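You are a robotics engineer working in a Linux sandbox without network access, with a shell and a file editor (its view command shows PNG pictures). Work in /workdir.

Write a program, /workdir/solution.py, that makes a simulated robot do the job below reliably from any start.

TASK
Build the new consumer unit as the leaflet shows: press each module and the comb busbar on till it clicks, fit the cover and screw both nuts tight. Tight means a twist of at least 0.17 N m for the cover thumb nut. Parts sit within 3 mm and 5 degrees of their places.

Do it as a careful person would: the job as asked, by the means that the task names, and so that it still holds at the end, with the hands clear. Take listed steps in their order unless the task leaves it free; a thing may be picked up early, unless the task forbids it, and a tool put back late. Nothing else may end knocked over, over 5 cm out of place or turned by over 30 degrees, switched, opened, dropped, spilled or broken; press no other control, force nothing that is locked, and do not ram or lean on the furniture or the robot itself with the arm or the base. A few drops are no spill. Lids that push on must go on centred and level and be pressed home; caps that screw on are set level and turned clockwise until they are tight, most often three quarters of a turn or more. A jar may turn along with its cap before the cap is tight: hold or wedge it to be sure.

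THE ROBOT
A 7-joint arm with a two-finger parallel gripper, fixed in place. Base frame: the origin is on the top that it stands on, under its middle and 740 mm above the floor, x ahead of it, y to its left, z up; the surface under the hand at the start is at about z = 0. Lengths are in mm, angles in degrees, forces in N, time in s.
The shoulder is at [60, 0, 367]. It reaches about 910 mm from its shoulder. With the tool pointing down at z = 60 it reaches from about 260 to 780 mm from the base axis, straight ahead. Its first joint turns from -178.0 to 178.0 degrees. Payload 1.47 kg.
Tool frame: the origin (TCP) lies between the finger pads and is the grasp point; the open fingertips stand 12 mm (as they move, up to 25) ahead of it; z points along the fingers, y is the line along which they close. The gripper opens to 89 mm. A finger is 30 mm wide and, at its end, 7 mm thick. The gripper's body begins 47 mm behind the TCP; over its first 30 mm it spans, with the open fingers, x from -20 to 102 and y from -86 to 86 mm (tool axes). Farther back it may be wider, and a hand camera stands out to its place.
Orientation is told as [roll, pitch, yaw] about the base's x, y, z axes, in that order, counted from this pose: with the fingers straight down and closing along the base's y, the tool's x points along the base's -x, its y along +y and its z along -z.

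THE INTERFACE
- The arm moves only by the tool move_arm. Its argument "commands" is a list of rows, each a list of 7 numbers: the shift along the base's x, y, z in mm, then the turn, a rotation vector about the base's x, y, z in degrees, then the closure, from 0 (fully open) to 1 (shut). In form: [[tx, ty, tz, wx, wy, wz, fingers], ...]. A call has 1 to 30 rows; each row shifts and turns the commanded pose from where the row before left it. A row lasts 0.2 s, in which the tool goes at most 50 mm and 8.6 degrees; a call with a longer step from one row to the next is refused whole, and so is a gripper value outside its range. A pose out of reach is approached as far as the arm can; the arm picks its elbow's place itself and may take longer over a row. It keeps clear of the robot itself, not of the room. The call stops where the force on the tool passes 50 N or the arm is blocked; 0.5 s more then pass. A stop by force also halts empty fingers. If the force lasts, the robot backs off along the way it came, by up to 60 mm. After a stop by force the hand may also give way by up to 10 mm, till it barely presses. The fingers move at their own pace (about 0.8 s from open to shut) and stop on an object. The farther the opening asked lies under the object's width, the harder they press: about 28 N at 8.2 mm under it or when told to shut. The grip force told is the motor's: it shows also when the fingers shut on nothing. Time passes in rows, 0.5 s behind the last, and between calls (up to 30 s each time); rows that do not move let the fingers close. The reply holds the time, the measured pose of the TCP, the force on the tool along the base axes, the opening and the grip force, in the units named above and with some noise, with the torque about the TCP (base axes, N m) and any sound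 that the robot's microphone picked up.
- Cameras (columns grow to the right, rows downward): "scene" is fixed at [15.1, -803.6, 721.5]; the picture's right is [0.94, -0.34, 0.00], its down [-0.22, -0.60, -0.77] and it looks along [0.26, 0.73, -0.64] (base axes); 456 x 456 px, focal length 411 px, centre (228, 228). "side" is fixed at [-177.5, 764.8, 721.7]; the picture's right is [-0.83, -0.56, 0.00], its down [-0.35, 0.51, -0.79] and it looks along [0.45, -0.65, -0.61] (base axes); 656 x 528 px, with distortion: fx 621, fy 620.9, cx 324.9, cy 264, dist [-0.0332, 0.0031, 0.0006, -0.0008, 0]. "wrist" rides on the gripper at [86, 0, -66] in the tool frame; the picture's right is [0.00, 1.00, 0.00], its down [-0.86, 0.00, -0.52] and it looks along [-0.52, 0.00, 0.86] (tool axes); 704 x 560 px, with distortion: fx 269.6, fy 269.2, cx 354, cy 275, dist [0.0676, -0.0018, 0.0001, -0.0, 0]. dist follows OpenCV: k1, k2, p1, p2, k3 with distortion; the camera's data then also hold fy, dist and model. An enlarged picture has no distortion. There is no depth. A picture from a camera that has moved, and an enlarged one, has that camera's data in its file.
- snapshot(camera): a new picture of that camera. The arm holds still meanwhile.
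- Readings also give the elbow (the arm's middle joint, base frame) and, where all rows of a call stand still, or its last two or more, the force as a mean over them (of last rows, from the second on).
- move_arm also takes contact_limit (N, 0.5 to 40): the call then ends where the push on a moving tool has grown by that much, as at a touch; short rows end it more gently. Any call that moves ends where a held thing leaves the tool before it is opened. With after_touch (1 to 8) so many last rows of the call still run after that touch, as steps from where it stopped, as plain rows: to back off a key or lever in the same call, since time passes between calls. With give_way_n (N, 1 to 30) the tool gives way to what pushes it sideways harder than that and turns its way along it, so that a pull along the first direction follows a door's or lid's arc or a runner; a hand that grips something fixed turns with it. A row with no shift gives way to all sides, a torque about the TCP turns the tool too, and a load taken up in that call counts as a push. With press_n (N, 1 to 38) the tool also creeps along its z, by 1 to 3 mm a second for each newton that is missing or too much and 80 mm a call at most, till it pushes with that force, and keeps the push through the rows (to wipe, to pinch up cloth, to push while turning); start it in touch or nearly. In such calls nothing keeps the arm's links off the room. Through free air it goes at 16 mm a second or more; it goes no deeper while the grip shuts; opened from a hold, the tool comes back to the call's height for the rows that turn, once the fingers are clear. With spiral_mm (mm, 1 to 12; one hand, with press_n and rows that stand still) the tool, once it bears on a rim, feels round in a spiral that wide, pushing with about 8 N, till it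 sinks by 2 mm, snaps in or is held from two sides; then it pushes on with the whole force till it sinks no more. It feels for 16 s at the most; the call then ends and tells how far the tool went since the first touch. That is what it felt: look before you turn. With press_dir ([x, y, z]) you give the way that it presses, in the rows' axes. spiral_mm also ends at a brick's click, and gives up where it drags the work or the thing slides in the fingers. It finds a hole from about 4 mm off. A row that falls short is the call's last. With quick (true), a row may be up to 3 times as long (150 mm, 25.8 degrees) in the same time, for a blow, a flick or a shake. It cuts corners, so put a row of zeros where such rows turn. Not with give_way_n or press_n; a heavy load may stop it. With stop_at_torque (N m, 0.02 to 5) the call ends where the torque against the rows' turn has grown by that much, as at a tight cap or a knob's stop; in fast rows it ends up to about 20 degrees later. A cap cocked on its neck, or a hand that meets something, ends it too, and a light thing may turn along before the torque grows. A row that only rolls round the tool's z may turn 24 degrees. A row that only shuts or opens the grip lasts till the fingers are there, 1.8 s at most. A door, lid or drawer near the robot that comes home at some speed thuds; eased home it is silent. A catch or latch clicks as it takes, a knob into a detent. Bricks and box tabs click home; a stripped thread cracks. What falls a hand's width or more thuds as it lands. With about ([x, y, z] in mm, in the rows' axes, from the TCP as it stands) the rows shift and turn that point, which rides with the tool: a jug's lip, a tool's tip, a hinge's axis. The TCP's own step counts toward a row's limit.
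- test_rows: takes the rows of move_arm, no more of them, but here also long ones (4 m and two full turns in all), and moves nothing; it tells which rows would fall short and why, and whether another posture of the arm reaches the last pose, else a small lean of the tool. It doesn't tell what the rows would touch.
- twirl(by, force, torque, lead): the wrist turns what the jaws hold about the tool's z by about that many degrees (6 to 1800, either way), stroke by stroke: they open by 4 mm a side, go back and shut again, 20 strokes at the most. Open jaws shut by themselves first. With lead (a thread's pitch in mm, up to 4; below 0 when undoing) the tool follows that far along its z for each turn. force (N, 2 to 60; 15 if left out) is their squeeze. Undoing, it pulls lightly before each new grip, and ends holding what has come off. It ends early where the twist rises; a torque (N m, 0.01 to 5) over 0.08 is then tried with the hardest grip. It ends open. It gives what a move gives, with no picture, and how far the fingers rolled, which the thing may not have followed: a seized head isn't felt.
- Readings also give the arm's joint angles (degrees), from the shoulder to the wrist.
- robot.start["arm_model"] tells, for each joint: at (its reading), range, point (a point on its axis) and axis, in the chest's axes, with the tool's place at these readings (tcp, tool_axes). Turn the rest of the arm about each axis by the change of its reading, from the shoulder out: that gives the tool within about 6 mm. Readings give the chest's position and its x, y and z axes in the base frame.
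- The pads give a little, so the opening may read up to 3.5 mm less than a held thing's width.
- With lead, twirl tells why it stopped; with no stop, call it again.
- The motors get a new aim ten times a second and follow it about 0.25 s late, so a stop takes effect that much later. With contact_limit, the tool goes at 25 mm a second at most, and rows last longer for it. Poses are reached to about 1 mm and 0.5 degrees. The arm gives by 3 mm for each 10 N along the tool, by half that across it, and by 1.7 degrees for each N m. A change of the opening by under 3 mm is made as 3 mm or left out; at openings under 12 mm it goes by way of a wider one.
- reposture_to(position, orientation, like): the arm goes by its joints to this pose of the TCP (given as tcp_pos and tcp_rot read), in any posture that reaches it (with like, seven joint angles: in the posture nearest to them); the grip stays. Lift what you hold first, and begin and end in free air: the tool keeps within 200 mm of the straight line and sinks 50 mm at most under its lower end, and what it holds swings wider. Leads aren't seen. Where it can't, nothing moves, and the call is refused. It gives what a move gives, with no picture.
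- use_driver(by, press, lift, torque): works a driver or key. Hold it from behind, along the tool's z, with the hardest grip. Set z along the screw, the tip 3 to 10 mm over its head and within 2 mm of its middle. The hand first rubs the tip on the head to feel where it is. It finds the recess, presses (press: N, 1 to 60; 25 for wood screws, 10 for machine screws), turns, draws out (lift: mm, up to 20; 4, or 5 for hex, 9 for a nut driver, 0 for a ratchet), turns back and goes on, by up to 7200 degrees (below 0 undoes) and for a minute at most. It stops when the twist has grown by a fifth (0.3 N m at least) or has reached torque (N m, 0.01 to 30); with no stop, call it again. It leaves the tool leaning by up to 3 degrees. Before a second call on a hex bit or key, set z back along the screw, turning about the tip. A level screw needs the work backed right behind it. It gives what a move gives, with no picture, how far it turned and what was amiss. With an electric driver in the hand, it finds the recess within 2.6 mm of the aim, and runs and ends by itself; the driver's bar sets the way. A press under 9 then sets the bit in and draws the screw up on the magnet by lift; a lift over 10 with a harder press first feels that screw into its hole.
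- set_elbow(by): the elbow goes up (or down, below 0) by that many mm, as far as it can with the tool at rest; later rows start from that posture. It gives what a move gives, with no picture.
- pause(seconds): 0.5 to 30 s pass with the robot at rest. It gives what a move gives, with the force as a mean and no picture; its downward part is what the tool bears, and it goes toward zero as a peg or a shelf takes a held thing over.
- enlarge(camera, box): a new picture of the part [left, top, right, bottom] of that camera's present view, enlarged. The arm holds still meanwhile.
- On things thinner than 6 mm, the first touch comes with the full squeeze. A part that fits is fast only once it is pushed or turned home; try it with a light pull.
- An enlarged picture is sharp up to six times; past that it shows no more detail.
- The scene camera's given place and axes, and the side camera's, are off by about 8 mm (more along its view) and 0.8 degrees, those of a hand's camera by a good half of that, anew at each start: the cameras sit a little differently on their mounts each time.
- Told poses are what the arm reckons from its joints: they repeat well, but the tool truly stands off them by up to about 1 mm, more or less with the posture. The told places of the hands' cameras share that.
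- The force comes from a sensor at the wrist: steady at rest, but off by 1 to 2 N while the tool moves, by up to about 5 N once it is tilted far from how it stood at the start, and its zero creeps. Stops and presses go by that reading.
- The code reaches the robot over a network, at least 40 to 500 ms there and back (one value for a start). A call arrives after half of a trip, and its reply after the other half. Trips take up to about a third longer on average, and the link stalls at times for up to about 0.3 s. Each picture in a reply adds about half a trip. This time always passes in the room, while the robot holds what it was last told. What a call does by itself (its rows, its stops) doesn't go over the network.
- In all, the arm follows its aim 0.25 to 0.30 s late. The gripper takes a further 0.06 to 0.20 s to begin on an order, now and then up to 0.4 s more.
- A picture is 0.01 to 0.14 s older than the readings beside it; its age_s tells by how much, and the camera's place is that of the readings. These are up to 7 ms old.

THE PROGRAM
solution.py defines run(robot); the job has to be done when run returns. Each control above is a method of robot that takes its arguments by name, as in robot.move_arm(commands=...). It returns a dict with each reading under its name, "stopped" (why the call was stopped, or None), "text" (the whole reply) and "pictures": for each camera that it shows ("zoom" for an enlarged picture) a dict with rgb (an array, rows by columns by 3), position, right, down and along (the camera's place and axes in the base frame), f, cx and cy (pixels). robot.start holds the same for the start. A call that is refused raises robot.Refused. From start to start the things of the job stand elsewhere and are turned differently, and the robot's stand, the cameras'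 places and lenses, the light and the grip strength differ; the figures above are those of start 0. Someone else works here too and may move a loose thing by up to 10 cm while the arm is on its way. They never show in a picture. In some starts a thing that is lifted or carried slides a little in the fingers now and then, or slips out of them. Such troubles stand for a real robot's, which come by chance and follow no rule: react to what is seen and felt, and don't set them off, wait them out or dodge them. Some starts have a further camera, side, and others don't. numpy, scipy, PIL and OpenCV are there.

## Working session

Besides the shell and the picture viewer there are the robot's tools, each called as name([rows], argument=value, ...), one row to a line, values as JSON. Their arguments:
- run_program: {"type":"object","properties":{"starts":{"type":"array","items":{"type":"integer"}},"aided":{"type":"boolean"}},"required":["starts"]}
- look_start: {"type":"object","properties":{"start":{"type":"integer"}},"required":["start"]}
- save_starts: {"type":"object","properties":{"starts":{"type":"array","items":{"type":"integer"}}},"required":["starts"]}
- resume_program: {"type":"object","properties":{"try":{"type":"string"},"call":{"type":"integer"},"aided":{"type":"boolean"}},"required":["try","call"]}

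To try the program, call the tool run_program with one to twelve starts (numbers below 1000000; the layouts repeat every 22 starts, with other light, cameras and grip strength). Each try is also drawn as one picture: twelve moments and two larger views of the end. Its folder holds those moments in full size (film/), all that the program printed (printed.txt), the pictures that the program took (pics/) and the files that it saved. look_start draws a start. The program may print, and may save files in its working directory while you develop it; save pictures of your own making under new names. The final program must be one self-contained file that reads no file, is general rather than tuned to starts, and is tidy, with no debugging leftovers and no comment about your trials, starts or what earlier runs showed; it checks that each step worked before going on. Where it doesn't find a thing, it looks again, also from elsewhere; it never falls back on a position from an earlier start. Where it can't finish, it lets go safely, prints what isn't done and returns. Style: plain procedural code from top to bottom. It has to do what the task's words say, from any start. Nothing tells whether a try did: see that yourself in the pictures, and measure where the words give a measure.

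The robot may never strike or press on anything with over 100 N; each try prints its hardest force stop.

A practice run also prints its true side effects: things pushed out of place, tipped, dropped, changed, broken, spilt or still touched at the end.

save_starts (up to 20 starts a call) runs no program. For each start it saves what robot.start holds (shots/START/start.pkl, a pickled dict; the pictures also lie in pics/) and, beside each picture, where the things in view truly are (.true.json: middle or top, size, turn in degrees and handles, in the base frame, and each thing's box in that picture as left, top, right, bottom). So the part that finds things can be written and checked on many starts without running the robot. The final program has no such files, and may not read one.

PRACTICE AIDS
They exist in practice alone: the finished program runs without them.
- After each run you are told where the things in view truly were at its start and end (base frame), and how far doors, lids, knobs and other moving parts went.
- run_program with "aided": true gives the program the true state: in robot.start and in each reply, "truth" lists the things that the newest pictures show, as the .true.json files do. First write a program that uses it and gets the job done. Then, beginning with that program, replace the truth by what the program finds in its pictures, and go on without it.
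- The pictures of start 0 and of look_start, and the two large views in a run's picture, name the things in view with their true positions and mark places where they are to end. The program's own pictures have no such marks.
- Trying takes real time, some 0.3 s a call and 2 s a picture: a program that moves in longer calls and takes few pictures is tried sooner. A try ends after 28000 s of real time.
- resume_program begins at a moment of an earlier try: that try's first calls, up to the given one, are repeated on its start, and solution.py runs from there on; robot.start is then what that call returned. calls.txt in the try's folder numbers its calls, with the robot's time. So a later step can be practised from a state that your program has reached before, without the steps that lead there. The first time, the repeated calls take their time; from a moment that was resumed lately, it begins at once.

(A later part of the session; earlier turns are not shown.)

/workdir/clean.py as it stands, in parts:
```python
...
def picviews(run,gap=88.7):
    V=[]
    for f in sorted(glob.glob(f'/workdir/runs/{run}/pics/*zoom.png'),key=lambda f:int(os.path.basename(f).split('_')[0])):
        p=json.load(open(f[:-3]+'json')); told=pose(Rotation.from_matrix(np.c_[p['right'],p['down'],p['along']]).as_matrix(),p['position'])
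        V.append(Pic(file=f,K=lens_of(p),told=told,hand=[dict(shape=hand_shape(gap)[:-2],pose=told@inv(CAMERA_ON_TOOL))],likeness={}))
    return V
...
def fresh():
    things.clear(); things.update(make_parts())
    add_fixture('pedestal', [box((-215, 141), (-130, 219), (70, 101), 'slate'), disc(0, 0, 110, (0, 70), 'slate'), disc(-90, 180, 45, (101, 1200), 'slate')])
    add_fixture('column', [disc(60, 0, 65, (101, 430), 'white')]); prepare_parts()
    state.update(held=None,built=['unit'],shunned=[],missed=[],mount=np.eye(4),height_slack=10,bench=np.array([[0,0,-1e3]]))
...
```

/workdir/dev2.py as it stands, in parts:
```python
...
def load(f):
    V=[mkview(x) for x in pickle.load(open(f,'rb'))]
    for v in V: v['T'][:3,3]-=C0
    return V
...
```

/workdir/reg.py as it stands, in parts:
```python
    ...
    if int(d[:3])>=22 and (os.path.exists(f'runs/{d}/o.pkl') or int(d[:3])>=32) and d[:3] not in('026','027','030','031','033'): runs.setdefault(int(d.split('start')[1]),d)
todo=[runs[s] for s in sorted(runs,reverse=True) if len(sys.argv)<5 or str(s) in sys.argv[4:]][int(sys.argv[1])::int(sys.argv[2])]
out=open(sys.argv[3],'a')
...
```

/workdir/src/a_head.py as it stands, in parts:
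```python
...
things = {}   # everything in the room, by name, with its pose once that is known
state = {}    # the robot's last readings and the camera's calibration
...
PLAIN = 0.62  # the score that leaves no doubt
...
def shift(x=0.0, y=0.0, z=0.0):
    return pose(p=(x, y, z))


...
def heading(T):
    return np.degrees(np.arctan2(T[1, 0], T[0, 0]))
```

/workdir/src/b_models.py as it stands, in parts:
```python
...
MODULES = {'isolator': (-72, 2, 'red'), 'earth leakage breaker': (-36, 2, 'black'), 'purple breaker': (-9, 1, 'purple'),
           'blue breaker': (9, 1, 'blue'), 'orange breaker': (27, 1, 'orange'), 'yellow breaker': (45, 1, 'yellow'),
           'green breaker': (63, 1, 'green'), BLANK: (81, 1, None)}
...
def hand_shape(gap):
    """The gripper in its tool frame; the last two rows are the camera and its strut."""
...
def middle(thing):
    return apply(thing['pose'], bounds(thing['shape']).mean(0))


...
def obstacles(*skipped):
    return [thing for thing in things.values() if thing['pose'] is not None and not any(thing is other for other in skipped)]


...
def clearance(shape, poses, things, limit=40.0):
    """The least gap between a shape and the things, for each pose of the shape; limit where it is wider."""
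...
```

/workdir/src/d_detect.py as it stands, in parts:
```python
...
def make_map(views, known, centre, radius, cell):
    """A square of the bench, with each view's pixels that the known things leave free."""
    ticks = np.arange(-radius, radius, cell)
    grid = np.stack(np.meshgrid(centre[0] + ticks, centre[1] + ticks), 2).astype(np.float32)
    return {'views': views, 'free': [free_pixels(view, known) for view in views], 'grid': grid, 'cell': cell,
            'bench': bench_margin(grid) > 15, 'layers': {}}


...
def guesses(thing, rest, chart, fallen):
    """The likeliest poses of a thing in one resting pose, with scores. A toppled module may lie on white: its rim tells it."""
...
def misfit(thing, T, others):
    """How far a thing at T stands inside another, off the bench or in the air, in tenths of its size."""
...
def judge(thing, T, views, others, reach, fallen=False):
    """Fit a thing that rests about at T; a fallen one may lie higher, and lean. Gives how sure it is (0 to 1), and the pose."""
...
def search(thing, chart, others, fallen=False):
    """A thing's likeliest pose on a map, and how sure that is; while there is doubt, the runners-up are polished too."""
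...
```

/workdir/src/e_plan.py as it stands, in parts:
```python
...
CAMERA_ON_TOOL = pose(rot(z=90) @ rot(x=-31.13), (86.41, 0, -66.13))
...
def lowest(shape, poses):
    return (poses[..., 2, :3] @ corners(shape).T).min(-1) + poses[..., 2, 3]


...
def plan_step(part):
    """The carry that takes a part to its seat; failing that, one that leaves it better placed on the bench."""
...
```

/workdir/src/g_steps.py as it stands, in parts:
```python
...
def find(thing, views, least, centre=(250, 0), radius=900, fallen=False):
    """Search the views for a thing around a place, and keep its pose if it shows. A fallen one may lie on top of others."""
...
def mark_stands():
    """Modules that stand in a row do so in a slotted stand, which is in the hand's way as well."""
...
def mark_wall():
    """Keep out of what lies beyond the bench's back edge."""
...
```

run_program(starts=[332,333,334,335,336,337,338,339])

```text
start 332: the program ran to its end; ended at 1259 s after 730 calls; force stops 0; side effects: none; picture: runs/039_start332/film.png
truly, at the start (base frame, mm): consumer unit cover middle [498.0, 343.0, 41.0], turned 69.0 degrees; red isolator switch middle [229.0, 291.0, 46.0], turned -101.0 degrees; earth leakage breaker middle [131.0, -510.0, 18.0], turned 55.0 degrees; purple toggle breaker middle [262.0, -261.0, 46.0], turned -87.0 degrees; blue toggle breaker middle [210.0, 194.0, 46.0], turned -101.0 degrees; orange toggle breaker middle [270.0, -413.0, 46.0], turned -87.0 degrees; yellow toggle breaker middle [240.0, 344.0, 46.0], turned -101.0 degrees; green toggle breaker middle [264.0, -305.0, 46.0], turned -87.0 degrees; grey blanking module middle [335.0, 374.0, 9.0], turned 2.0 degrees; comb busbar middle [415.0, -334.0, 8.0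], turned -115.0 degrees; cover thumb nut middle [397.0, -437.0, 11.0], turned -170.0 degrees; cover thumb nut middle [150.0, -267.0, 11.0], turned -14.0 degrees; consumer unit leaflet middle [580.0, -86.0, 133.0], turned -90.0 degrees; grooved block middle [370.0, -300.0, 8.0], turned -90.0 degrees; slotted stand middle [266.0, -337.0, 11.0], turned -87.0 degrees
truly, at the end (base frame, mm): consumer unit cover middle [498.0, 343.0, 41.0], turned 69.0 degrees; red isolator switch middle [310.0, 22.0, 67.0], turned -90.0 degrees; earth leakage breaker middle [310.0, -14.0, 67.0], turned -90.0 degrees; purple toggle breaker middle [310.0, -41.0, 67.0], turned -90.0 degrees; blue toggle breaker middle [310.0, -59.0, 67.0], turned -90.0 degrees; orange toggle breaker middle [310.0, -77.0, 67.0], turned -90.0 degrees; yellow toggle breaker middle [310.0, -95.0, 67.0], turned -90.0 degrees; green toggle breaker middle [310.0, -113.0, 67.0], turned -90.0 degrees; grey blanking module middle [310.0, -131.0, 62.0], turned -90.0 degrees; comb busbar middle [415.0, -334.0, 8.0], turned -114.0 degrees; cover thumb nut middle [397.0, -437.0, 11.0], turned -170.0 degrees; cover thumb nut middle [150.0, -267.0, 11.0], turned -14.0 degrees; grooved block middle [372.0, -309.0, 8.0], turned -90.0 degrees; slotted stand middle [266.0, -337.0, 11.0], turned -87.0 degrees; consumer unit leaflet middle [580.0, -86.0, 133.0], turned -90.0 degrees
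busbar: the fingers didn't get down to it
busbar: the fingers didn't get down to it
busbar: the fingers didn't get down to it
busbar: the fingers didn't get down to it
busbar: the fingers didn't get down to it
busbar: the fingers didn't get down to it
busbar: the fingers didn't get down to it
busbar: the fingers didn't get down to it
busbar: the fingers didn't get down to it
busbar: the fingers didn't get down to it
busbar: the fingers didn't get down to it
busbar: the fingers didn't get down to it
busbar: the fingers didn't get down to it
busbar: the fingers didn't get down to it
busbar: the fingers didn't get down to it
busbar: the fingers didn't get down to it
busbar: the fingers didn't get down to it
busbar: the fingers didn't get down to it
busbar: the fingers didn't get down to it
busbar: the fingers didn't get down to it
Stopped, since the busbar can't be fitted. Not fitted: busbar, cover, left nut, right nut.

start 333: the program ran to its end; ended at 1255 s after 591 calls; force stops 1, the hardest at 82 N; side effects: none; picture: runs/039_start333/film.png
truly, at the start (base frame, mm): consumer unit cover middle [517.0, 390.0, 41.0], turned 16.0 degrees; red isolator switch middle [233.0, 584.0, 18.0], turned -84.0 degrees; earth leakage breaker middle [269.0, -208.0, 46.0], turned -88.0 degrees; purple toggle breaker middle [266.0, -109.0, 46.0], turned -88.0 degrees; blue toggle breaker middle [220.0, 299.0, 46.0], turned -85.0 degrees; orange toggle breaker middle [271.0, -262.0, 46.0], turned -88.0 degrees; yellow toggle breaker middle [207.0, 451.0, 46.0], turned -85.0 degrees; green toggle breaker middle [267.0, -154.0, 46.0], turned -88.0 degrees; grey blanking module middle [217.0, 344.0, 41.0], turned -85.0 degrees; comb busbar middle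 [409.0, -110.0, 8.0], turned -91.0 degrees; cover thumb nut middle [441.0, -263.0, 11.0], turned 7.0 degrees; cover thumb nut middle [423.0, -320.0, 11.0], turned 42.0 degrees; slotted stand middle [214.0, 375.0, 11.0], turned -85.0 degrees; consumer unit leaflet middle [547.0, -12.0, 133.0], turned -88.0 degrees
truly, at the end (base frame, mm): consumer unit cover middle [310.0, 100.0, 67.0], turned -90.0 degrees; red isolator switch middle [310.0, 172.0, 67.0], turned -90.0 degrees; earth leakage breaker middle [310.0, 136.0, 67.0], turned -90.0 degrees; purple toggle breaker middle [310.0, 109.0, 67.0], turned -90.0 degrees; blue toggle breaker middle [310.0, 91.0, 67.0], turned -90.0 degrees; orange toggle breaker middle [310.0, 73.0, 67.0], turned -90.0 degrees; yellow toggle breaker middle [310.0, 55.0, 67.0], turned -90.0 degrees; green toggle breaker middle [310.0, 37.0, 67.0], turned -90.0 degrees; grey blanking module middle [310.0, 19.0, 62.0], turned -90.0 degrees; comb busbar middle [270.0, 82.0, 79.0], turned -90.0 degrees; cover thumb nut middle [310.0, -13.0, 104.0], turned 19.0 degrees; cover thumb nut middle [310.0, 213.0, 104.0], turned 46.0 degrees; grooved block middle [369.0, -150.0, 8.0], turned -89.0 degrees; consumer unit leaflet middle [547.0, -12.0, 133.0], turned -88.0 degrees; slotted stand middle [269.0, -186.0, 11.0], turned -88.0 degrees
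The consumer unit is built.

start 334: the program ran to its end; ended at 1192 s after 565 calls; force stops 0; side effects: none; picture: runs/039_start334/film.png
truly, at the start (base frame, mm): consumer unit cover middle [369.0, 310.0, 41.0], turned -90.0 degrees; red isolator switch middle [197.0, 276.0, 46.0], turned -76.0 degrees; earth leakage breaker middle [478.0, -431.0, 18.0], turned 63.0 degrees; purple toggle breaker middle [230.0, -257.0, 46.0], turned -123.0 degrees; blue toggle breaker middle [221.0, 180.0, 46.0], turned -76.0 degrees; orange toggle breaker middle [147.0, -386.0, 46.0], turned -123.0 degrees; yellow toggle breaker middle [184.0, 328.0, 46.0], turned -76.0 degrees; green toggle breaker middle [206.0, -295.0, 46.0], turned -123.0 degrees; grey blanking module middle [210.0, 223.0, 41.0], turned -76.0 degrees; comb busbar middle [447.0, -282.0, 8.0], turned -67.0 degrees; cover thumb nut middle [399.0, -485.0, 11.0], turned -73.0 degrees; cover thumb nut middle [193.0, -485.0, 11.0], turned 0.0 degrees; grooved block middle [370.0, -300.0, 8.0], turned -90.0 degrees; slotted stand middle [189.0, -321.0, 11.0], turned -123.0 degrees; consumer unit leaflet middle [622.0, -54.0, 133.0], turned -88.0 degrees
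truly, at the end (base frame, mm): consumer unit cover middle [311.0, -50.0, 67.0], turned -90.0 degrees; red isolator switch middle [310.0, 22.0, 67.0], turned -90.0 degrees; earth leakage breaker middle [310.0, -14.0, 67.0], turned -90.0 degrees; purple toggle breaker middle [310.0, -41.0, 67.0], turned -90.0 degrees; blue toggle breaker middle [310.0, -59.0, 67.0], turned -90.0 degrees; orange toggle breaker middle [310.0, -77.0, 67.0], turned -90.0 degrees; yellow toggle breaker middle [310.0, -95.0, 67.0], turned -90.0 degrees; green toggle breaker middle [310.0, -113.0, 67.0], turned -90.0 degrees; grey blanking module middle [310.0, -131.0, 62.0], turned -90.0 degrees; comb busbar middle [270.0, -68.0, 79.0], turned -90.0 degrees; cover thumb nut middle [310.0, 63.0, 104.0], turned -10.0 degrees; cover thumb nut middle [310.0, -163.0, 104.0], turned 6.0 degrees; grooved block middle [370.0, -300.0, 8.0], turned -90.0 degrees; slotted stand middle [189.0, -321.0, 11.0], turned -123.0 degrees; consumer unit leaflet middle [622.0, -54.0, 133.0], turned -88.0 degrees
purple breaker: it has moved in the fingers
cover: it slipped out of the fingers
The consumer unit is built.

start 335: the program ran to its end; ended at 1403 s after 645 calls; force stops 0; side effects: none; picture: runs/039_start335/film.png
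truly, at the start (base frame, mm): consumer unit cover middle [505.0, -140.0, 41.0], turned 137.0 degrees; red isolator switch middle [542.0, 100.0, 18.0], turned -51.0 degrees; earth leakage breaker middle [2.0, -570.0, 18.0], turned 31.0 degrees; purple toggle breaker middle [29.0, -324.0, 46.0], turned -135.0 degrees; blue toggle breaker middle [242.0, 6.0, 46.0], turned -111.0 degrees; orange toggle breaker middle [-79.0, -432.0, 46.0], turned -135.0 degrees; yellow toggle breaker middle [296.0, 149.0, 46.0], turned -111.0 degrees; green toggle breaker middle [-3.0, -356.0, 46.0], turned -135.0 degrees; grey blanking module middle [358.0, -280.0, 9.0], turned 134.0 degrees; comb busbar middle [225.0, -432.0, 8.0], turned 48.0 degrees; cover thumb nut middle [-142.0, -472.0, 11.0], turned 135.0 degrees; cover thumb nut middle [-116.0, -298.0, 11.0], turned -173.0 degrees; consumer unit leaflet middle [363.0, -496.0, 133.0], turned -130.0 degrees; grooved block middle [85.0, -438.0, 8.0], turned -135.0 degrees; slotted stand middle [-25.0, -378.0, 11.0], turned -135.0 degrees
truly, at the end (base frame, mm): consumer unit cover middle [219.0, -220.0, 67.0], turned -135.0 degrees; red isolator switch middle [270.0, -168.0, 67.0], turned -135.0 degrees; earth leakage breaker middle [245.0, -194.0, 67.0], turned -135.0 degrees; purple toggle breaker middle [226.0, -213.0, 67.0], turned -135.0 degrees; blue toggle breaker middle [213.0, -226.0, 67.0], turned -135.0 degrees; orange toggle breaker middle [200.0, -238.0, 67.0], turned -135.0 degrees; yellow toggle breaker middle [187.0, -251.0, 67.0], turned -135.0 degrees; green toggle breaker middle [175.0, -264.0, 67.0], turned -135.0 degrees; grey blanking module middle [162.0, -277.0, 62.0], turned -135.0 degrees;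 comb busbar middle [178.0, -204.0, 79.0], turned -135.0 degrees; cover thumb nut middle [139.0, -299.0, 104.0], turned 178.0 degrees; cover thumb nut middle [299.0, -139.0, 104.0], turned -109.0 degrees; grooved block middle [85.0, -438.0, 8.0], turned -135.0 degrees; slotted stand middle [-25.0, -378.0, 11.0], turned -135.0 degrees; consumer unit leaflet middle [363.0, -496.0, 133.0], turned -130.0 degrees
purple breaker: it slipped out of the fingers
The consumer unit is built.

start 336: the program ran to its end; ended at 1525 s after 728 calls; force stops 0; side effects: none; picture: runs/039_start336/film.png
truly, at the start (base frame, mm): consumer unit cover middle [488.0, 214.0, 41.0], turned 126.0 degrees; red isolator switch middle [228.0, 96.0, 46.0], turned -90.0 degrees; earth leakage breaker middle [213.0, -653.0, 18.0], turned 11.0 degrees; purple toggle breaker middle [122.0, -320.0, 46.0], turned -86.0 degrees; blue toggle breaker middle [229.0, -3.0, 46.0], turned -90.0 degrees; orange toggle breaker middle [133.0, -472.0, 46.0], turned -86.0 degrees; yellow toggle breaker middle [228.0, 150.0, 46.0], turned -90.0 degrees; green toggle breaker middle [125.0, -364.0, 46.0], turned -86.0 degrees; grey blanking module middle [251.0, 251.0, 9.0], turned 83.0 degrees; comb busbar middle [291.0, -743.0, 8.0], turned 2.0 degrees; cover thumb nut middle [447.0, -657.0, 11.0], turned -158.0 degrees; cover thumb nut middle [443.0, -542.0, 11.0], turned -71.0 degrees; consumer unit leaflet middle [599.0, -351.0, 133.0], turned -86.0 degrees; slotted stand middle [228.0, 74.0, 11.0], turned -90.0 degrees
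truly, at the end (base frame, mm): consumer unit cover middle [311.0, -200.0, 67.0], turned -90.0 degrees; red isolator switch middle [310.0, -128.0, 67.0], turned -90.0 degrees; earth leakage breaker middle [310.0, -164.0, 67.0], turned -90.0 degrees; purple toggle breaker middle [310.0, -191.0, 67.0], turned -90.0 degrees; blue toggle breaker middle [310.0, -209.0, 67.0], turned -90.0 degrees; orange toggle breaker middle [310.0, -227.0, 67.0], turned -90.0 degrees; yellow toggle breaker middle [310.0, -245.0, 67.0], turned -90.0 degrees; green toggle breaker middle [310.0, -263.0, 67.0], turned -90.0 degrees; grey blanking module middle [310.0, -281.0, 62.0], turned -90.0 degrees; comb busbar middle [270.0, -218.0, 79.0], turned -90.0 degrees; cover thumb nut middle [310.0, -313.0, 104.0], turned 131.0 degrees; cover thumb nut middle [310.0, -87.0, 104.0], turned -141.0 degrees; grooved block middle [370.0, -450.0, 8.0], turned -90.0 degrees; slotted stand middle [127.0, -396.0, 11.0], turned -86.0 degrees; consumer unit leaflet middle [599.0, -351.0, 133.0], turned -86.0 degrees
isolator: it has moved in the fingers
busbar: it has moved in the fingers
cover: it has moved in the fingers
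The consumer unit is built.

start 337: the program ran to its end; ended at 1343 s after 598 calls; force stops 0; side effects: none; picture: runs/039_start337/film.png
truly, at the start (base frame, mm): consumer unit cover middle [496.0, 180.0, 41.0], turned -77.0 degrees; red isolator switch middle [184.0, 301.0, 18.0], turned 62.0 degrees; earth leakage breaker middle [33.0, -395.0, 18.0], turned -116.0 degrees; purple toggle breaker middle [116.0, -314.0, 46.0], turned -80.0 degrees; blue toggle breaker middle [250.0, 59.0, 46.0], turned -90.0 degrees; orange toggle breaker middle [143.0, -465.0, 46.0], turned -80.0 degrees; yellow toggle breaker middle [250.0, 212.0, 46.0], turned -90.0 degrees; green toggle breaker middle [124.0, -359.0, 46.0], turned -80.0 degrees; grey blanking module middle [250.0, 104.0, 41.0], turned -90.0 degrees; comb busbar middle [261.0, -372.0, 8.0], turned 126.0 degrees; cover thumb nut middle [159.0, -558.0, 11.0], turned 117.0 degrees; cover thumb nut middle [282.0, -611.0, 11.0], turned 86.0 degrees; grooved block middle [370.0, -400.0, 8.0], turned -90.0 degrees; consumer unit leaflet middle [570.0, -315.0, 133.0], turned -87.0 degrees; slotted stand middle [129.0, -390.0, 11.0], turned -80.0 degrees
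truly, at the end (base frame, mm): consumer unit cover middle [311.0, -150.0, 67.0], turned -90.0 degrees; red isolator switch middle [310.0, -78.0, 67.0], turned -90.0 degrees; earth leakage breaker middle [310.0, -114.0, 67.0], turned -90.0 degrees; purple toggle breaker middle [310.0, -141.0, 67.0], turned -90.0 degrees; blue toggle breaker middle [310.0, -159.0, 67.0], turned -89.0 degrees; orange toggle breaker middle [310.0, -177.0, 67.0], turned -90.0 degrees; yellow toggle breaker middle [310.0, -195.0, 67.0], turned -90.0 degrees; green toggle breaker middle [310.0, -213.0, 67.0], turned -90.0 degrees; grey blanking module middle [310.0, -231.0, 62.0], turned -90.0 degrees; comb busbar middle [270.0, -168.0, 79.0], turned -90.0 degrees; cover thumb nut middle [310.0, -263.0, 104.0], turned 87.0 degrees; cover thumb nut middle [310.0, -37.0, 104.0], turned 82.0 degrees; grooved block middle [370.0, -400.0, 8.0], turned -90.0 degrees; consumer unit leaflet middle [570.0, -315.0, 133.0], turned -87.0 degrees; slotted stand middle [129.0, -389.0, 11.0], turned -80.0 degrees
The consumer unit is built.

start 338: the program ran to its end; ended at 1243 s after 559 calls; force stops 0; side effects: none; picture: runs/039_start338/film.png
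truly, at the start (base frame, mm): consumer unit cover middle [592.0, -108.0, 41.0], turned -135.0 degrees; red isolator switch middle [385.0, 87.0, 46.0], turned -162.0 degrees; earth leakage breaker middle [-31.0, -598.0, 18.0], turned -111.0 degrees; purple toggle breaker middle [52.0, -330.0, 46.0], turned -133.0 degrees; blue toggle breaker middle [291.0, 58.0, 46.0], turned -162.0 degrees; orange toggle breaker middle [-53.0, -442.0, 46.0], turned -133.0 degrees; yellow toggle breaker middle [437.0, 104.0, 46.0], turned -162.0 degrees; green toggle breaker middle [21.0, -363.0, 46.0], turned -133.0 degrees; grey blanking module middle [334.0, 71.0, 41.0], turned -162.0 degrees; comb busbar middle [92.0, -471.0, 19.0], turned -128.0 degrees; cover thumb nut middle [290.0, -333.0, 11.0], turned -54.0 degrees; cover thumb nut middle [-100.0, -281.0, 11.0], turned 156.0 degrees; slotted stand middle [364.0, 81.0, 11.0], turned -162.0 degrees; consumer unit leaflet middle [326.0, -503.0, 133.0], turned -141.0 degrees
truly, at the end (base frame, mm): consumer unit cover middle [219.0, -220.0, 67.0], turned -135.0 degrees; red isolator switch middle [270.0, -168.0, 67.0], turned -135.0 degrees; earth leakage breaker middle [245.0, -194.0, 67.0], turned -135.0 degrees; purple toggle breaker middle [226.0, -213.0, 67.0], turned -135.0 degrees; blue toggle breaker middle [213.0, -226.0, 67.0], turned -135.0 degrees; orange toggle breaker middle [200.0, -238.0, 67.0], turned -135.0 degrees; yellow toggle breaker middle [187.0, -251.0, 67.0], turned -135.0 degrees; green toggle breaker middle [175.0, -264.0, 67.0], turned -135.0 degrees; grey blanking module middle [162.0, -277.0, 62.0], turned -135.0 degrees; comb busbar middle [178.0, -204.0, 79.0], turned -135.0 degrees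; cover thumb nut middle [139.0, -299.0, 104.0], turned 164.0 degrees; cover thumb nut middle [299.0, -139.0, 104.0], turned -158.0 degrees; grooved block middle [92.0, -471.0, 8.0], turned -128.0 degrees; slotted stand middle [0.0, -386.0, 11.0], turned -133.0 degrees; consumer unit leaflet middle [326.0, -503.0, 133.0], turned -141.0 degrees
The consumer unit is built.

start 339: the program ran to its end; ended at 1241 s after 573 calls; force stops 0; side effects: none; picture: runs/039_start339/film.png
truly, at the start (base frame, mm): consumer unit cover middle [429.0, 325.0, 41.0], turned -120.0 degrees; red isolator switch middle [160.0, 453.0, 18.0], turned 133.0 degrees; earth leakage breaker middle [219.0, -315.0, 46.0], turned -66.0 degrees; purple toggle breaker middle [180.0, -225.0, 46.0], turned -66.0 degrees; blue toggle breaker middle [231.0, 205.0, 46.0], turned -89.0 degrees; orange toggle breaker middle [241.0, -365.0, 46.0], turned -66.0 degrees; yellow toggle breaker middle [229.0, 358.0, 46.0], turned -89.0 degrees; green toggle breaker middle [198.0, -266.0, 46.0], turned -66.0 degrees; grey blanking module middle [230.0, 250.0, 41.0], turned -89.0 degrees; comb busbar middle [541.0, -363.0, 8.0], turned -13.0 degrees; cover thumb nut middle [462.0, -177.0, 11.0], turned 135.0 degrees; cover thumb nut middle [418.0, -396.0, 11.0], turned -166.0 degrees; consumer unit leaflet middle [629.0, -76.0, 133.0], turned -86.0 degrees; slotted stand middle [230.0, 281.0, 11.0], turned -89.0 degrees
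truly, at the end (base frame, mm): consumer unit cover middle [310.0, 0.0, 67.0], turned -90.0 degrees; red isolator switch middle [310.0, 72.0, 67.0], turned -90.0 degrees; earth leakage breaker middle [310.0, 36.0, 67.0], turned -90.0 degrees; purple toggle breaker middle [310.0, 9.0, 67.0], turned -90.0 degrees; blue toggle breaker middle [310.0, -9.0, 67.0], turned -90.0 degrees; orange toggle breaker middle [310.0, -27.0, 67.0], turned -90.0 degrees; yellow toggle breaker middle [310.0, -45.0, 67.0], turned -90.0 degrees; green toggle breaker middle [310.0, -63.0, 67.0], turned -90.0 degrees; grey blanking module middle [310.0, -81.0, 62.0], turned -90.0 degrees; comb busbar middle [270.0, -18.0, 79.0], turned -90.0 degrees; cover thumb nut middle [310.0, -113.0, 104.0], turned 81.0 degrees; cover thumb nut middle [310.0, 113.0, 104.0], turned -138.0 degrees; grooved block middle [370.0, -250.0, 8.0], turned -90.0 degrees; slotted stand middle [210.0, -295.0, 11.0], turned -66.0 degrees; consumer unit leaflet middle [629.0, -76.0, 133.0], turned -86.0 degrees
yellow breaker: it slipped out of the fingers
busbar: it has moved in the fingers
The consumer unit is built.
```

```bash
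cd /workdir; python - <<'E'
import json,glob,os,cv2,numpy as np
r='039_start332'
fs=sorted(glob.glob(f'/workdir/runs/{r}/pics/*zoom.png'),key=lambda f:int(os.path.basename(f).split('_')[0]))
ts=[float(l.split()[1]) for l in open(f'runs/{r}/calls.txt') if 'enlarge' in l]
print(len(fs),len(ts))
sel=fs[-66:-54]+fs[-4:]
ims=[]
for f in sel:
    p=json.load(open(f[:-3]+'json')); i=fs.index(f); print(i,ts[i],[round(x) for x in p['position']],[round(x,1) for x in p['along']],end=' | ')
    im=cv2.resize(cv2.imread(f),(320,255)); cv2.putText(im,str(i),(3,14),0,.5,(0,255,255),1); ims.append(im)
cv2.imwrite('v/a.png',np.vstack([np.hstack(ims[i:i+4]) for i in range(0,len(ims),4)]))
E
```

```text
150 150
84 689.0 [308, 537, 260] [-0.3, -0.4, -0.9] | 85 709.7 [309, -53, 259] [0.0, -0.5, -0.9] | 86 717.2 [308, -54, 194] [0.0, -0.5, -0.9] | 87 721.0 [308, -52, 177] [0.0, -0.5, -0.9] | 88 735.4 [310, -131, 308] [0.0, 0.0, -1.0] | 89 739.0 [468, -131, 251] [-0.6, 0.0, -0.8] | 90 741.4 [490, -375, 245] [-0.3, 0.2, -0.9] | 91 745.5 [415, -247, 245] [0.0, -0.3, -0.9] | 92 752.4 [458, -355, 240] [-0.3, 0.1, -1.0] | 93 764.7 [488, -375, 245] [-0.3, 0.2, -0.9] | 94 768.3 [339, -376, 246] [0.3, 0.2, -0.9] | 95 774.7 [390, -323, 253] [-0.0, 0.0, -1.0] | 146 1219.8 [440, -346, 253] [-0.0, 0.0, -1.0] | 147 1234.3 [413, -334, 260] [0.0, -0.0, -1.0] | 148 1236.9 [332, -474, 201] [0.3, 0.6, -0.8] | 149 1245.4 [458, -354, 240] [-0.3, 0.1, -1.0] | 
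```

View /workdir/v/a.png

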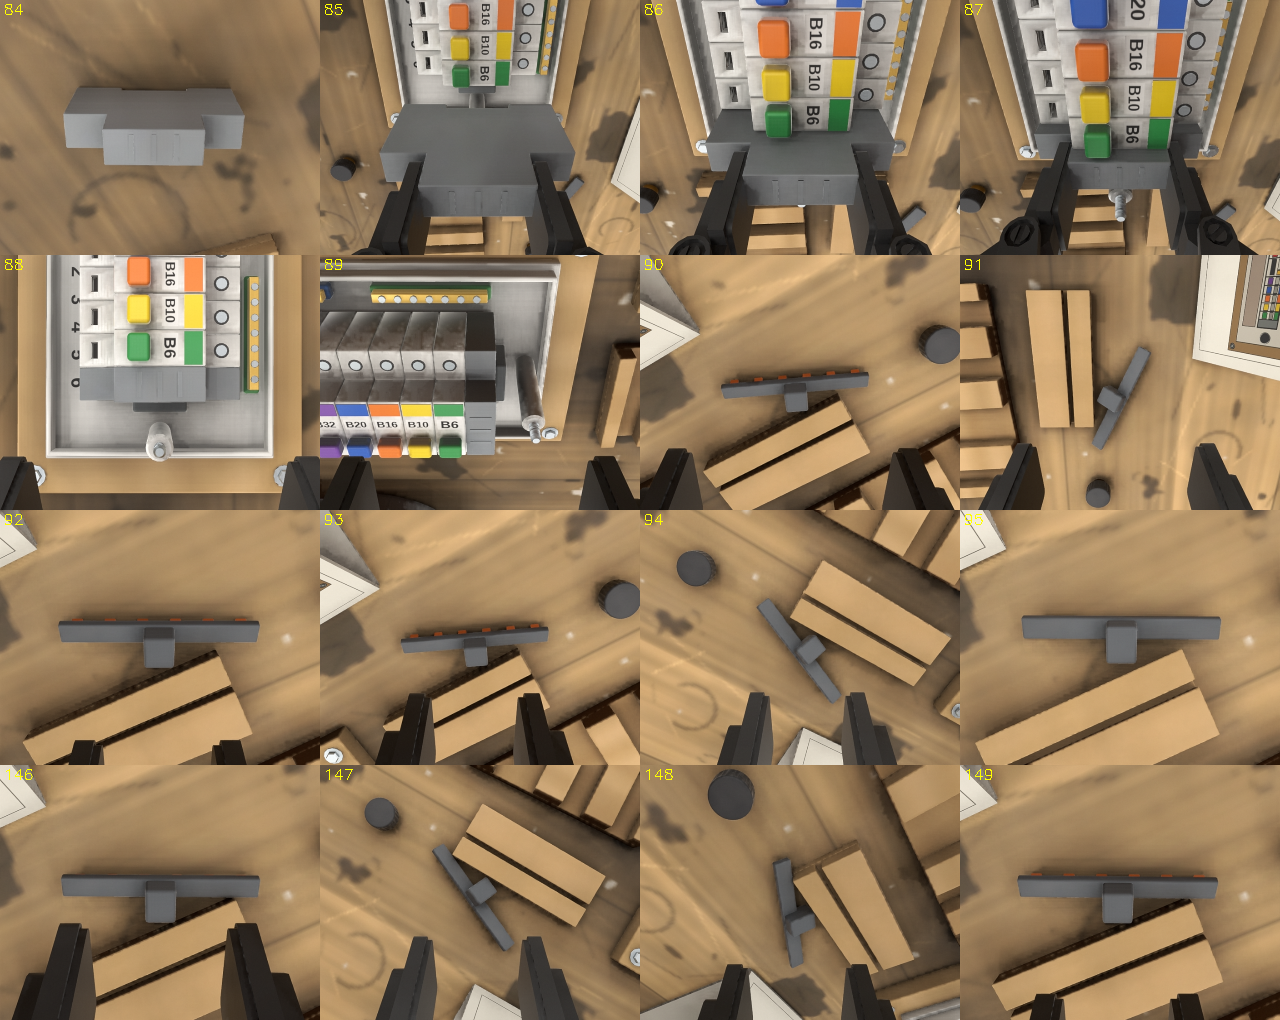

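```bash
cd /workdir && export OMP_NUM_THREADS=1 OPENBLAS_NUM_THREADS=1; sed -i 's/todo=\[runs\[s\]/todo=[runs[s]/' reg.py; rm -f reg4.txt; (python reg.py 0 2 reg4.txt 332 333 & python reg.py 1 2 reg4.txt 332 333; wait); cat reg4.txt; python - <<'E'
import pickle,numpy as np
for s in (332,333):
    P,S=pickle.load(open(f'st/{s}.pkl','rb')); print(s,{k[:7]:(T[:3,3].round().tolist(),round(np.degrees(np.arctan2(T[1,0],T[0,0])))) for k,T in P.items() if T is not None and k[:3] in('blo','bus','sta','lea')},P['block'] is None)
E
grep -v -E "^[0-9]+ [0-9.]+ s (move_arm|reposture_to|enlarge|twirl)$" runs/039_start333/calls.txt | head; cat runs/039_start333/printed.txt; ls runs/039_start333
```

```text
332 16/0.77 0.77  le76 co79 is65 ea73 pu64 blu66 or69 ye62 gr62 bla78 blo68 bu79 le71 ri69
333 10/0.79 0.78  le86 co77 is74 ea72 pu60 blu63 or69 ye61 gr64 bla64 blo66 bu73 le75 ri59
332 {'leaflet': ([484.0, -85.0, -1.0], -90), 'block': ([375.0, -299.0, 0.0], -90), 'busbar': ([423.0, -337.0, 0.0], -115), 'stand 1': ([262.0, -259.0, 0.0], -87)} False
333 {'leaflet': ([451.0, -13.0, 3.0], -88), 'block': ([377.0, -147.0, 0.0], -89), 'busbar': ([420.0, -108.0, 0.0], -92), 'stand 1': ([207.0, 454.0, 2.0], -85)} False
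The consumer unit is built.
calls.txt
film
film.png
pics
printed.txt
solution.py
```

```bash
cd /workdir && cat src/y_res.py src/y_run.py src/z_dev.py build.sh; cat > t332.py <<'E'
from clean import *
V=picviews('039_start332'); fresh()
P,S=pickle.load(open('st/332.pkl','rb')); state.update(S)
for n,T in P.items():
    if n in things: things[n]['pose']=T
for n in MODULES:
    things[n]['seat']=things[n]['seats'][0]; things[n]['pose']=things['unit']['pose']@things[n]['seat']; state['built'].append(n)
b=things['busbar']; print(find(b,V[90:92],PLAIN,middle(b),200))
state.update(joints=np.zeros(7),gap=60,tool=np.eye(4))
print('block',judge(things['block'],things['block']['pose'],V[90:92],[b],4)); 
for k in range(5):
    p=plan_step(b); T=b['pose']@p['grip']; w=p['pick']
    print(p['kind'],p['width'],'gap',w['gap'],'tcp',T[:3,3],'z',T[:3,2],'y',T[:3,1],'corner',w['bare']['corner'][:3,3],'hover',w['bare']['hover'][:3,3],'cam',(w['bare']['hover']@T@CAMERA_ON_TOOL)[:3,3])
    print('   block gap',clearance(hand_shape(w['gap']),T,[things['block']]),'self',clearance(hand_shape(w['gap']),T,[b]),'low',lowest(hand_shape(w['gap']),T))
    state['shunned'].append(w)
E
python t332.py; awk '$2>745 && $2<790 {printf "%s:%s:%s ",$1,$2,substr($4,1,3)}' runs/039_start332/calls.txt
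```

```text
def restore(robot, run_name, index):
    import pickle
    robot.start.setdefault('pictures', {}).setdefault('wrist', {'f': 1, 'cx': 1, 'cy': 1, 'position': np.zeros(3)}); begin(robot)
    o = pickle.load(open(f'/workdir/runs/{run_name}/o.pkl', 'rb')); v = o['views'][index]
    for k in ('white', 'bench', 'camera_offset', 'lens', 'height_slack'): state[k] = o['state'][k]
    state['mount'], state['built'] = v['mount'], list(o['views'][min(index + 1, len(o['views']) - 1)]['built'])
    for n, t in o['things'].items():
        if n not in things: things[n] = t
        things[n]['pose'] = v['poses'].get(n)
        if 'seat' in t: things[n]['seat'] = t['seat']
    state['closure'] = float(np.clip(1 - state['gap'] / 88.7, 0, 1))
    if v['held']:
        part = things[v['held']]; part.update(in_hand=inv(v['tool']) @ part['pose'], width=v['gap'], seating=True, gripped=inv(v['tool']) @ part['pose']); state['held'] = part
        state['closure'] = 1 - (part['width'] - 10) / 88.7
RESUME = ('029_start190', 47)
def run(robot):
    restore(robot, *RESUME)
    for name in [*MODULES, 'busbar', 'cover', *NUTS]:
        if name not in state['built']:
            log('=====', name); install(robot, things[name])
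    lift(robot, 200)


import pickle, time, traceback
np.set_printoptions(precision=1, suppress=True, linewidth=200)
DEV = {'views': [], 'truth': [], 'tag': '', 't': 0, 'calls': 0, 'log': [], 'last': None}
_look, _note, _swing, _run = look, note, swing, run
def _fmt(x):
    if isinstance(x, (float, np.floating)): return '%.2f' % x
    if isinstance(x, tuple): x = np.array(x)
    if isinstance(x, np.ndarray) and x.shape == (4, 4): return '%s %s' % (x[:3, 3], rotvec(x[:3, :3]))
    return str(x).replace('\n', ' | ')
def log(*a):
    a = list(a)
    if a[0] == 'reach':
        if not a[1]: return
        a[1] = 'TOUCH' if 'force on the tool changed' in a[1] else a[1]
    if a[0] == 'in hand':
        part, H = a[2:]; change = H @ inv(part['in_hand']); c = apply(part['in_hand'], bounds(part['shape']).mean(0))
        a[2:] = [apply(change, c) - c, rotvec(change[:3, :3])]
    elif len(a) > 2 and isinstance(a[1], dict):
        T = a[2]
        a[1:3] = [a[1]['name'][:8], None if T is None else '%s yaw %.0f up %s' % (middle(dict(a[1], pose=T)).round(1), heading(T), T[2, :3].round(1))]
    if a[0] == '=====': DEV['tag'] = a[1]
    DEV['log'].append('[%d v%d %.0fs] ' % (DEV['calls'], len(DEV['views']) - 1, DEV['t']) + ' '.join(_fmt(x) for x in a))
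def look(robot, points=None):
    v = _look(robot, points)
    DEV['views'].append(dict(jpg=cv2.imencode('.jpg', v['image'].round().astype(np.uint8), [1, 95, cv2.IMWRITE_JPEG_SAMPLING_FACTOR, cv2.IMWRITE_JPEG_SAMPLING_FACTOR_444])[1], K=v['K'], told=v['told'], hand=v['hand'], tag=DEV['tag'], mount=state['mount'],
                             poses={n: t['pose'] for n, t in things.items()}, held=state['held'] and state['held']['name'], t=DEV['t'], tool=state['tool'], joints=state['joints'], gap=state['gap'], built=list(state['built']), truth=DEV.get('lasttruth'), call=DEV['calls']))
    return v
def swing(robot, joints):
    _swing(robot, joints)
    if np.abs(joints - state['joints'])[[1, 3, 4, 5, 6]].max() > 15: log('swing off', joints.round(), state['joints'].round())
class Spy:
    def __init__(self, robot): self.r = robot
    def __getattr__(self, name):
        f = getattr(self.r, name)
        if name in ('start', 'Refused'): return f
        def call(**k):
            try: r = f(**k)
            except self.r.Refused as e:
                log('REFUSED', name, np.array(k.get('like', [])).round(), 'from', state['joints'].round(), str(e)[:30]); raise
            if name == 'reposture_to' and np.abs(np.array(r['joint angles']) - k['like']).max() > 8: log('drift', np.array(k['like']).round(), np.array(r['joint angles']).round())
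            DEV['calls'] += 1; DEV['t'] = r.get('time_s', DEV['t'])
            if 'truth' in r: DEV['lasttruth'] = r['truth']
            if name != 'enlarge': DEV['reply'] = r
            if len(DEV['views']) < 14: DEV['truth'] += r.get('truth', [])
            s = [l for l in r['text'].split('\n') if any(w in l.lower() for w in ('sound', 'thud', 'click', 'crack', 'heard'))]
            if s: log('SOUND', s)
            if r.get('stopped') and 'contact_limit' not in k: log('STOP', name, r['stopped'], r.get('tcp_pos'), r.get('finger_gap'), np.array(r['joint angles']).round())
            return r
        return call
def run(robot):
    t0 = time.process_time(); DEV['tag'] = 'survey'
    try:
        _run(Spy(robot))
    except Exception:
        print(traceback.format_exc()[-500:]); log(traceback.format_exc())
    finally:
        log('cpu', time.process_time() - t0, 'built', len(state['built']) - 1); print(DEV['log'][-1])
        open('log.txt', 'w').write('\n'.join(DEV['log']) + '\n')
        pickle.dump(dict(views=DEV['views'], truth=DEV['truth'], state={k: v for k, v in state.items() if k != 'held'},
                         things={n: {k: v for k, v in t.items() if k != 'grips'} for n, t in things.items()}), open('o.pkl', 'wb'))
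#!/bin/sh
# build.sh [dev files...] : concatenates the sources into solution.py
cd /workdir; cat src/[a-h]_*.py "$@" > solution.py
find busbar [ 413.7 -333.7    7.8] yaw -115 up [-0.   0.5  0.9] 0.84
True
block (np.float64(0.723231222428969), array([[   0.  ,    1.  ,   -0.01,  373.87],
       [  -1.  ,    0.  ,   -0.  , -299.71],
       [  -0.  ,    0.01,    1.  ,    0.09],
       [   0.  ,    0.  ,    0.  ,    1.  ]]))
aside 15.6 gap 23.6 tcp [ 411.48 -332.89   39.03] z [ 0.44 -0.2  -0.88] y [-0.42 -0.91 -0.  ] corner [ 0.  0. 20.] hover [-50.87  48.18 120.08] cam [ 400.12 -303.25  258.79]
   block gap [3.7] self [2.02] low 9.876357674081667
aside 15.6 gap 23.6 tcp [ 411.48 -332.89   39.03] z [ 0.44 -0.2  -0.88] y [0.42 0.91 0.  ] corner [ 0.  0. 20.] hover [  0.     0.   120.08] cam [ 313.56 -288.24  175.19]
   block gap [3.7] self [2.02] low 9.876357674081667
aside 15.6 gap 23.6 tcp [ 411.48 -332.89   39.03] z [ 0.44 -0.2  -0.88] y [-0.42 -0.91 -0.  ] corner [ 0.  0. 20.] hover [-50.87  48.18 120.08] cam [ 400.12 -303.25  258.79]
   block gap [3.7] self [2.02] low 9.876357674081667
aside 15.6 gap 28.6 tcp [ 416.56 -335.23   42.09] z [ 0.22 -0.1  -0.97] y [0.42 0.91 0.  ] corner [ 0.  0. 20.] hover [  0.     0.   120.08] cam [ 325.72 -293.94  205.56]
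   block gap [4.01] self [3.53] low 14.379671350767943
aside 15.6 gap 23.6 tcp [ 411.48 -332.89   39.03] z [ 0.44 -0.2  -0.88] y [0.42 0.91 0.  ] corner [ 0.  0. 20.] hover [  0.     0.   120.08] cam [ 313.56 -288.24  175.19]
   block gap [3.7] self [2.02] low 9.876357674081667
452:745.4:rep 453:745.5:enl 454:749.4:mov 455:752.3:rep 456:752.4:enl 457:753.5:mov 458:758.1:mov 459:759.6:mov 460:762.2:mov 461:763.4:mov 462:764.6:rep 463:764.7:enl 464:768.2:rep 465:768.3:enl 466:772.2:mov 467:774.6:rep 468:774.7:enl 469:775.8:mov 470:776.8:mov 471:781.9:mov 472:783.3:mov 473:786.2:mov 474:787.4:mov 
```

```bash
cd /workdir && sed -i "s/^print('block'.*/things['block']['pose']=None/; s/clearance(hand_shape(w\['gap'\]),T,\[things\['block'\]\])/clearance(hand_shape(w['gap']),T,[dict(things['block'],pose=P['block'])])/" t332.py && python t332.py; python - <<'E'
import json,glob,os
r='039_start332'
fs=sorted(glob.glob(f'/workdir/runs/{r}/pics/*zoom.json'),key=lambda f:int(os.path.basename(f).split('_')[0]))
print([[round(x) for x in json.load(open(f))['position']] for f in fs[92:120:3]])
p=json.load(open(f'/workdir/runs/{r}/pics/000_wrist.json')); print(p)
E
```

```text
find busbar [ 413.7 -333.7    7.8] yaw -115 up [-0.   0.5  0.9] 0.84
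True
seat 15.6 gap 35.6 tcp [ 395.94 -325.76   33.89] z [ 0.22 -0.1  -0.97] y [-0.42 -0.91 -0.  ] corner [ 0.  0. 20.] hover [  0.     0.   120.08] cam [ 457.58 -354.34  238.96]
   block gap [-9.54] self [3.38] low 6.605960544041469
seat 15.6 gap 35.6 tcp [ 400.34 -327.77   32.26] z [ 0.44 -0.2  -0.88] y [-0.42 -0.91 -0.  ] corner [ 0.  0. 20.] hover [-50.5   22.58 120.08] cam [ 389.35 -323.72  252.02]
   block gap [-11.53] self [2.66] low 3.6450138758062423
seat 15.6 gap 35.6 tcp [ 395.94 -325.76   33.89] z [ 0.22 -0.1  -0.97] y [-0.42 -0.91 -0.  ] corner [ 0.  0. 20.] hover [  0.     0.   120.08] cam [ 457.58 -354.34  238.96]
   block gap [-9.54] self [3.38] low 6.605960544041469
seat 15.6 gap 35.6 tcp [ 395.94 -325.76   33.89] z [ 0.22 -0.1  -0.97] y [-0.42 -0.91 -0.  ] corner [ 0.  0. 20.] hover [  0.     0.   120.08] cam [ 457.58 -354.34  238.96]
   block gap [-9.54] self [3.38] low 6.605960544041469
seat 15.6 gap 35.6 tcp [ 400.34 -327.77   32.26] z [ 0.44 -0.2  -0.88] y [-0.42 -0.91 -0.  ] corner [ 0.  0. 20.] hover [-50.5   22.58 120.08] cam [ 389.35 -323.72  252.02]
   block gap [-11.53] self [2.66] low 3.6450138758062423
[[458, -355, 240], [390, -323, 253], [459, -353, 240], [391, -323, 253], [457, -355, 240], [459, -354, 239], [301, -283, 169], [457, -356, 240], [390, -322, 252], [440, -345, 253]]
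{'position': [390.9, -237.7, 349.3], 'right': [0.0005, 1.0, 0.0015], 'down': [0.856, -0.0012, 0.517], 'along': [0.517, 0.0011, -0.856], 'f': 269.6, 'cx': 354.0, 'cy': 275.0, 'fy': 269.2, 'dist': [0.0676, -0.0018, 0.0001, -0.0, 0], 'model': 'radial', 'age_s': 0.119}
```

```bash
cd /workdir && cat > t332b.py <<'E'
from clean import *
V=picviews('039_start332'); fresh()
P,S=pickle.load(open('st/332.pkl','rb')); state.update(S)
for n,T in P.items():
    if n in things: things[n]['pose']=T
mark_stands(); mark_wall()
b=things['block']; rnd=np.random.default_rng(1); W=V[:8]; told=[v['told'] for v in W]
for k in range(4):
    o=rnd.normal(0,1,3)*(k>0)
    for v,T in zip(W,told): v['told']=shift(*o)@T
    b['pose']=None; known=obstacles(b); chart=make_map(W,known,(250,0),900,3)
    print('off',o)
    for sc,G in guesses(b,b['rests'][0],chart,False):
        s,F=judge(b,G,W,known,120/14)
        print('  ',round(sc,1),middle(dict(b,pose=G)),round(heading(G)),'mis',round(misfit(b,G,known),2),'->',round(s,2),middle(dict(b,pose=F)),round(heading(F)))
    s,F=search(b,chart,known); print(s,None if F is None else F[:3,3])
E
python t332b.py
```

```text
wall 440
off [0. 0. 0.]
   9.1 [ 346. -300.    8.] 90 mis -0.0 -> 0.62 [ 347.94 -298.52    8.04] 90
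   8.1 [ 370. -300.    8.] -90 mis -0.0 -> 0.68 [ 370.09 -298.58    8.04] -90
   6.6 [ 382. -258.    8.] -142 mis -0.0 -> 0.16 [ 382.55 -256.      8.  ] -143
   6.1 [ 388. -240.    8.] 0 mis -0.0 -> 0.37 [ 383.   -241.32    8.  ] 0
   5.6 [ 406. -252.    8.] 90 mis 0.92 -> 0.28 [ 403.34 -253.02    8.01] 89
0.6754224900861319 [ 375.33 -298.58    0.11]
off [-1.3   0.91  0.45]
   9.1 [ 370. -300.    8.] -90 mis -0.0 -> 0.67 [ 368.86 -297.65    8.06] -90
   8.1 [ 346. -300.    8.] 90 mis -0.0 -> 0.62 [ 346.7  -297.58    8.06] 90
   7.5 [ 382. -258.    8.] -142 mis -0.0 -> 0.16 [ 381.99 -256.94    8.  ] -142
   6.6 [ 388. -240.    8.] 0 mis -0.0 -> 0.39 [ 382.4  -240.37    8.01] 0
   4.9 [ 406. -252.    8.] 90 mis 0.92 -> 0.26 [ 402.39 -252.75    8.01] 89
0.6744866446959632 [ 374.1  -297.62    0.14]
off [-0.54  0.58  0.36]
   9.4 [ 370. -294.    8.] -90 mis -0.0 -> 0.67 [ 369.61 -297.96    8.06] -90
   9.2 [ 346. -300.    8.] 90 mis -0.0 -> 0.62 [ 347.46 -297.92    8.05] 90
   6.5 [ 388. -252.    8.] -150 mis -0.0 -> 0.17 [ 387.51 -250.59    8.01] -151
   6.3 [ 388. -240.    8.] 0 mis -0.0 -> 0.38 [ 382.63 -240.66    8.  ] 0
   5.9 [ 406. -252.    8.] 90 mis 0.92 -> 0.26 [ 403.02 -252.77    8.01] 89
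0.6746931242066712 [ 374.83 -297.95    0.07]
off [0.29 0.03 0.55]
   9.2 [ 346. -300.    8.] 90 mis -0.0 -> 0.62 [ 348.33 -298.45    8.06] 90
   7.3 [ 376. -264.    8.] -68 mis 0.34 -> 0.24 [ 376.32 -265.1     8.01] -68
   6.6 [ 388. -252.    8.] -150 mis -0.0 -> 0.17 [ 388.27 -250.5     8.01] -151
   6.2 [ 388. -240.    8.] 0 mis -0.0 -> 0.37 [ 383.09 -241.16    8.  ] 0
   5.6 [ 406. -270.    8.] 90 mis 0.93 -> 0.26 [ 403.45 -269.59    8.01] 90
0.6161029383934861 [ 343.15 -298.43    0.04]
```

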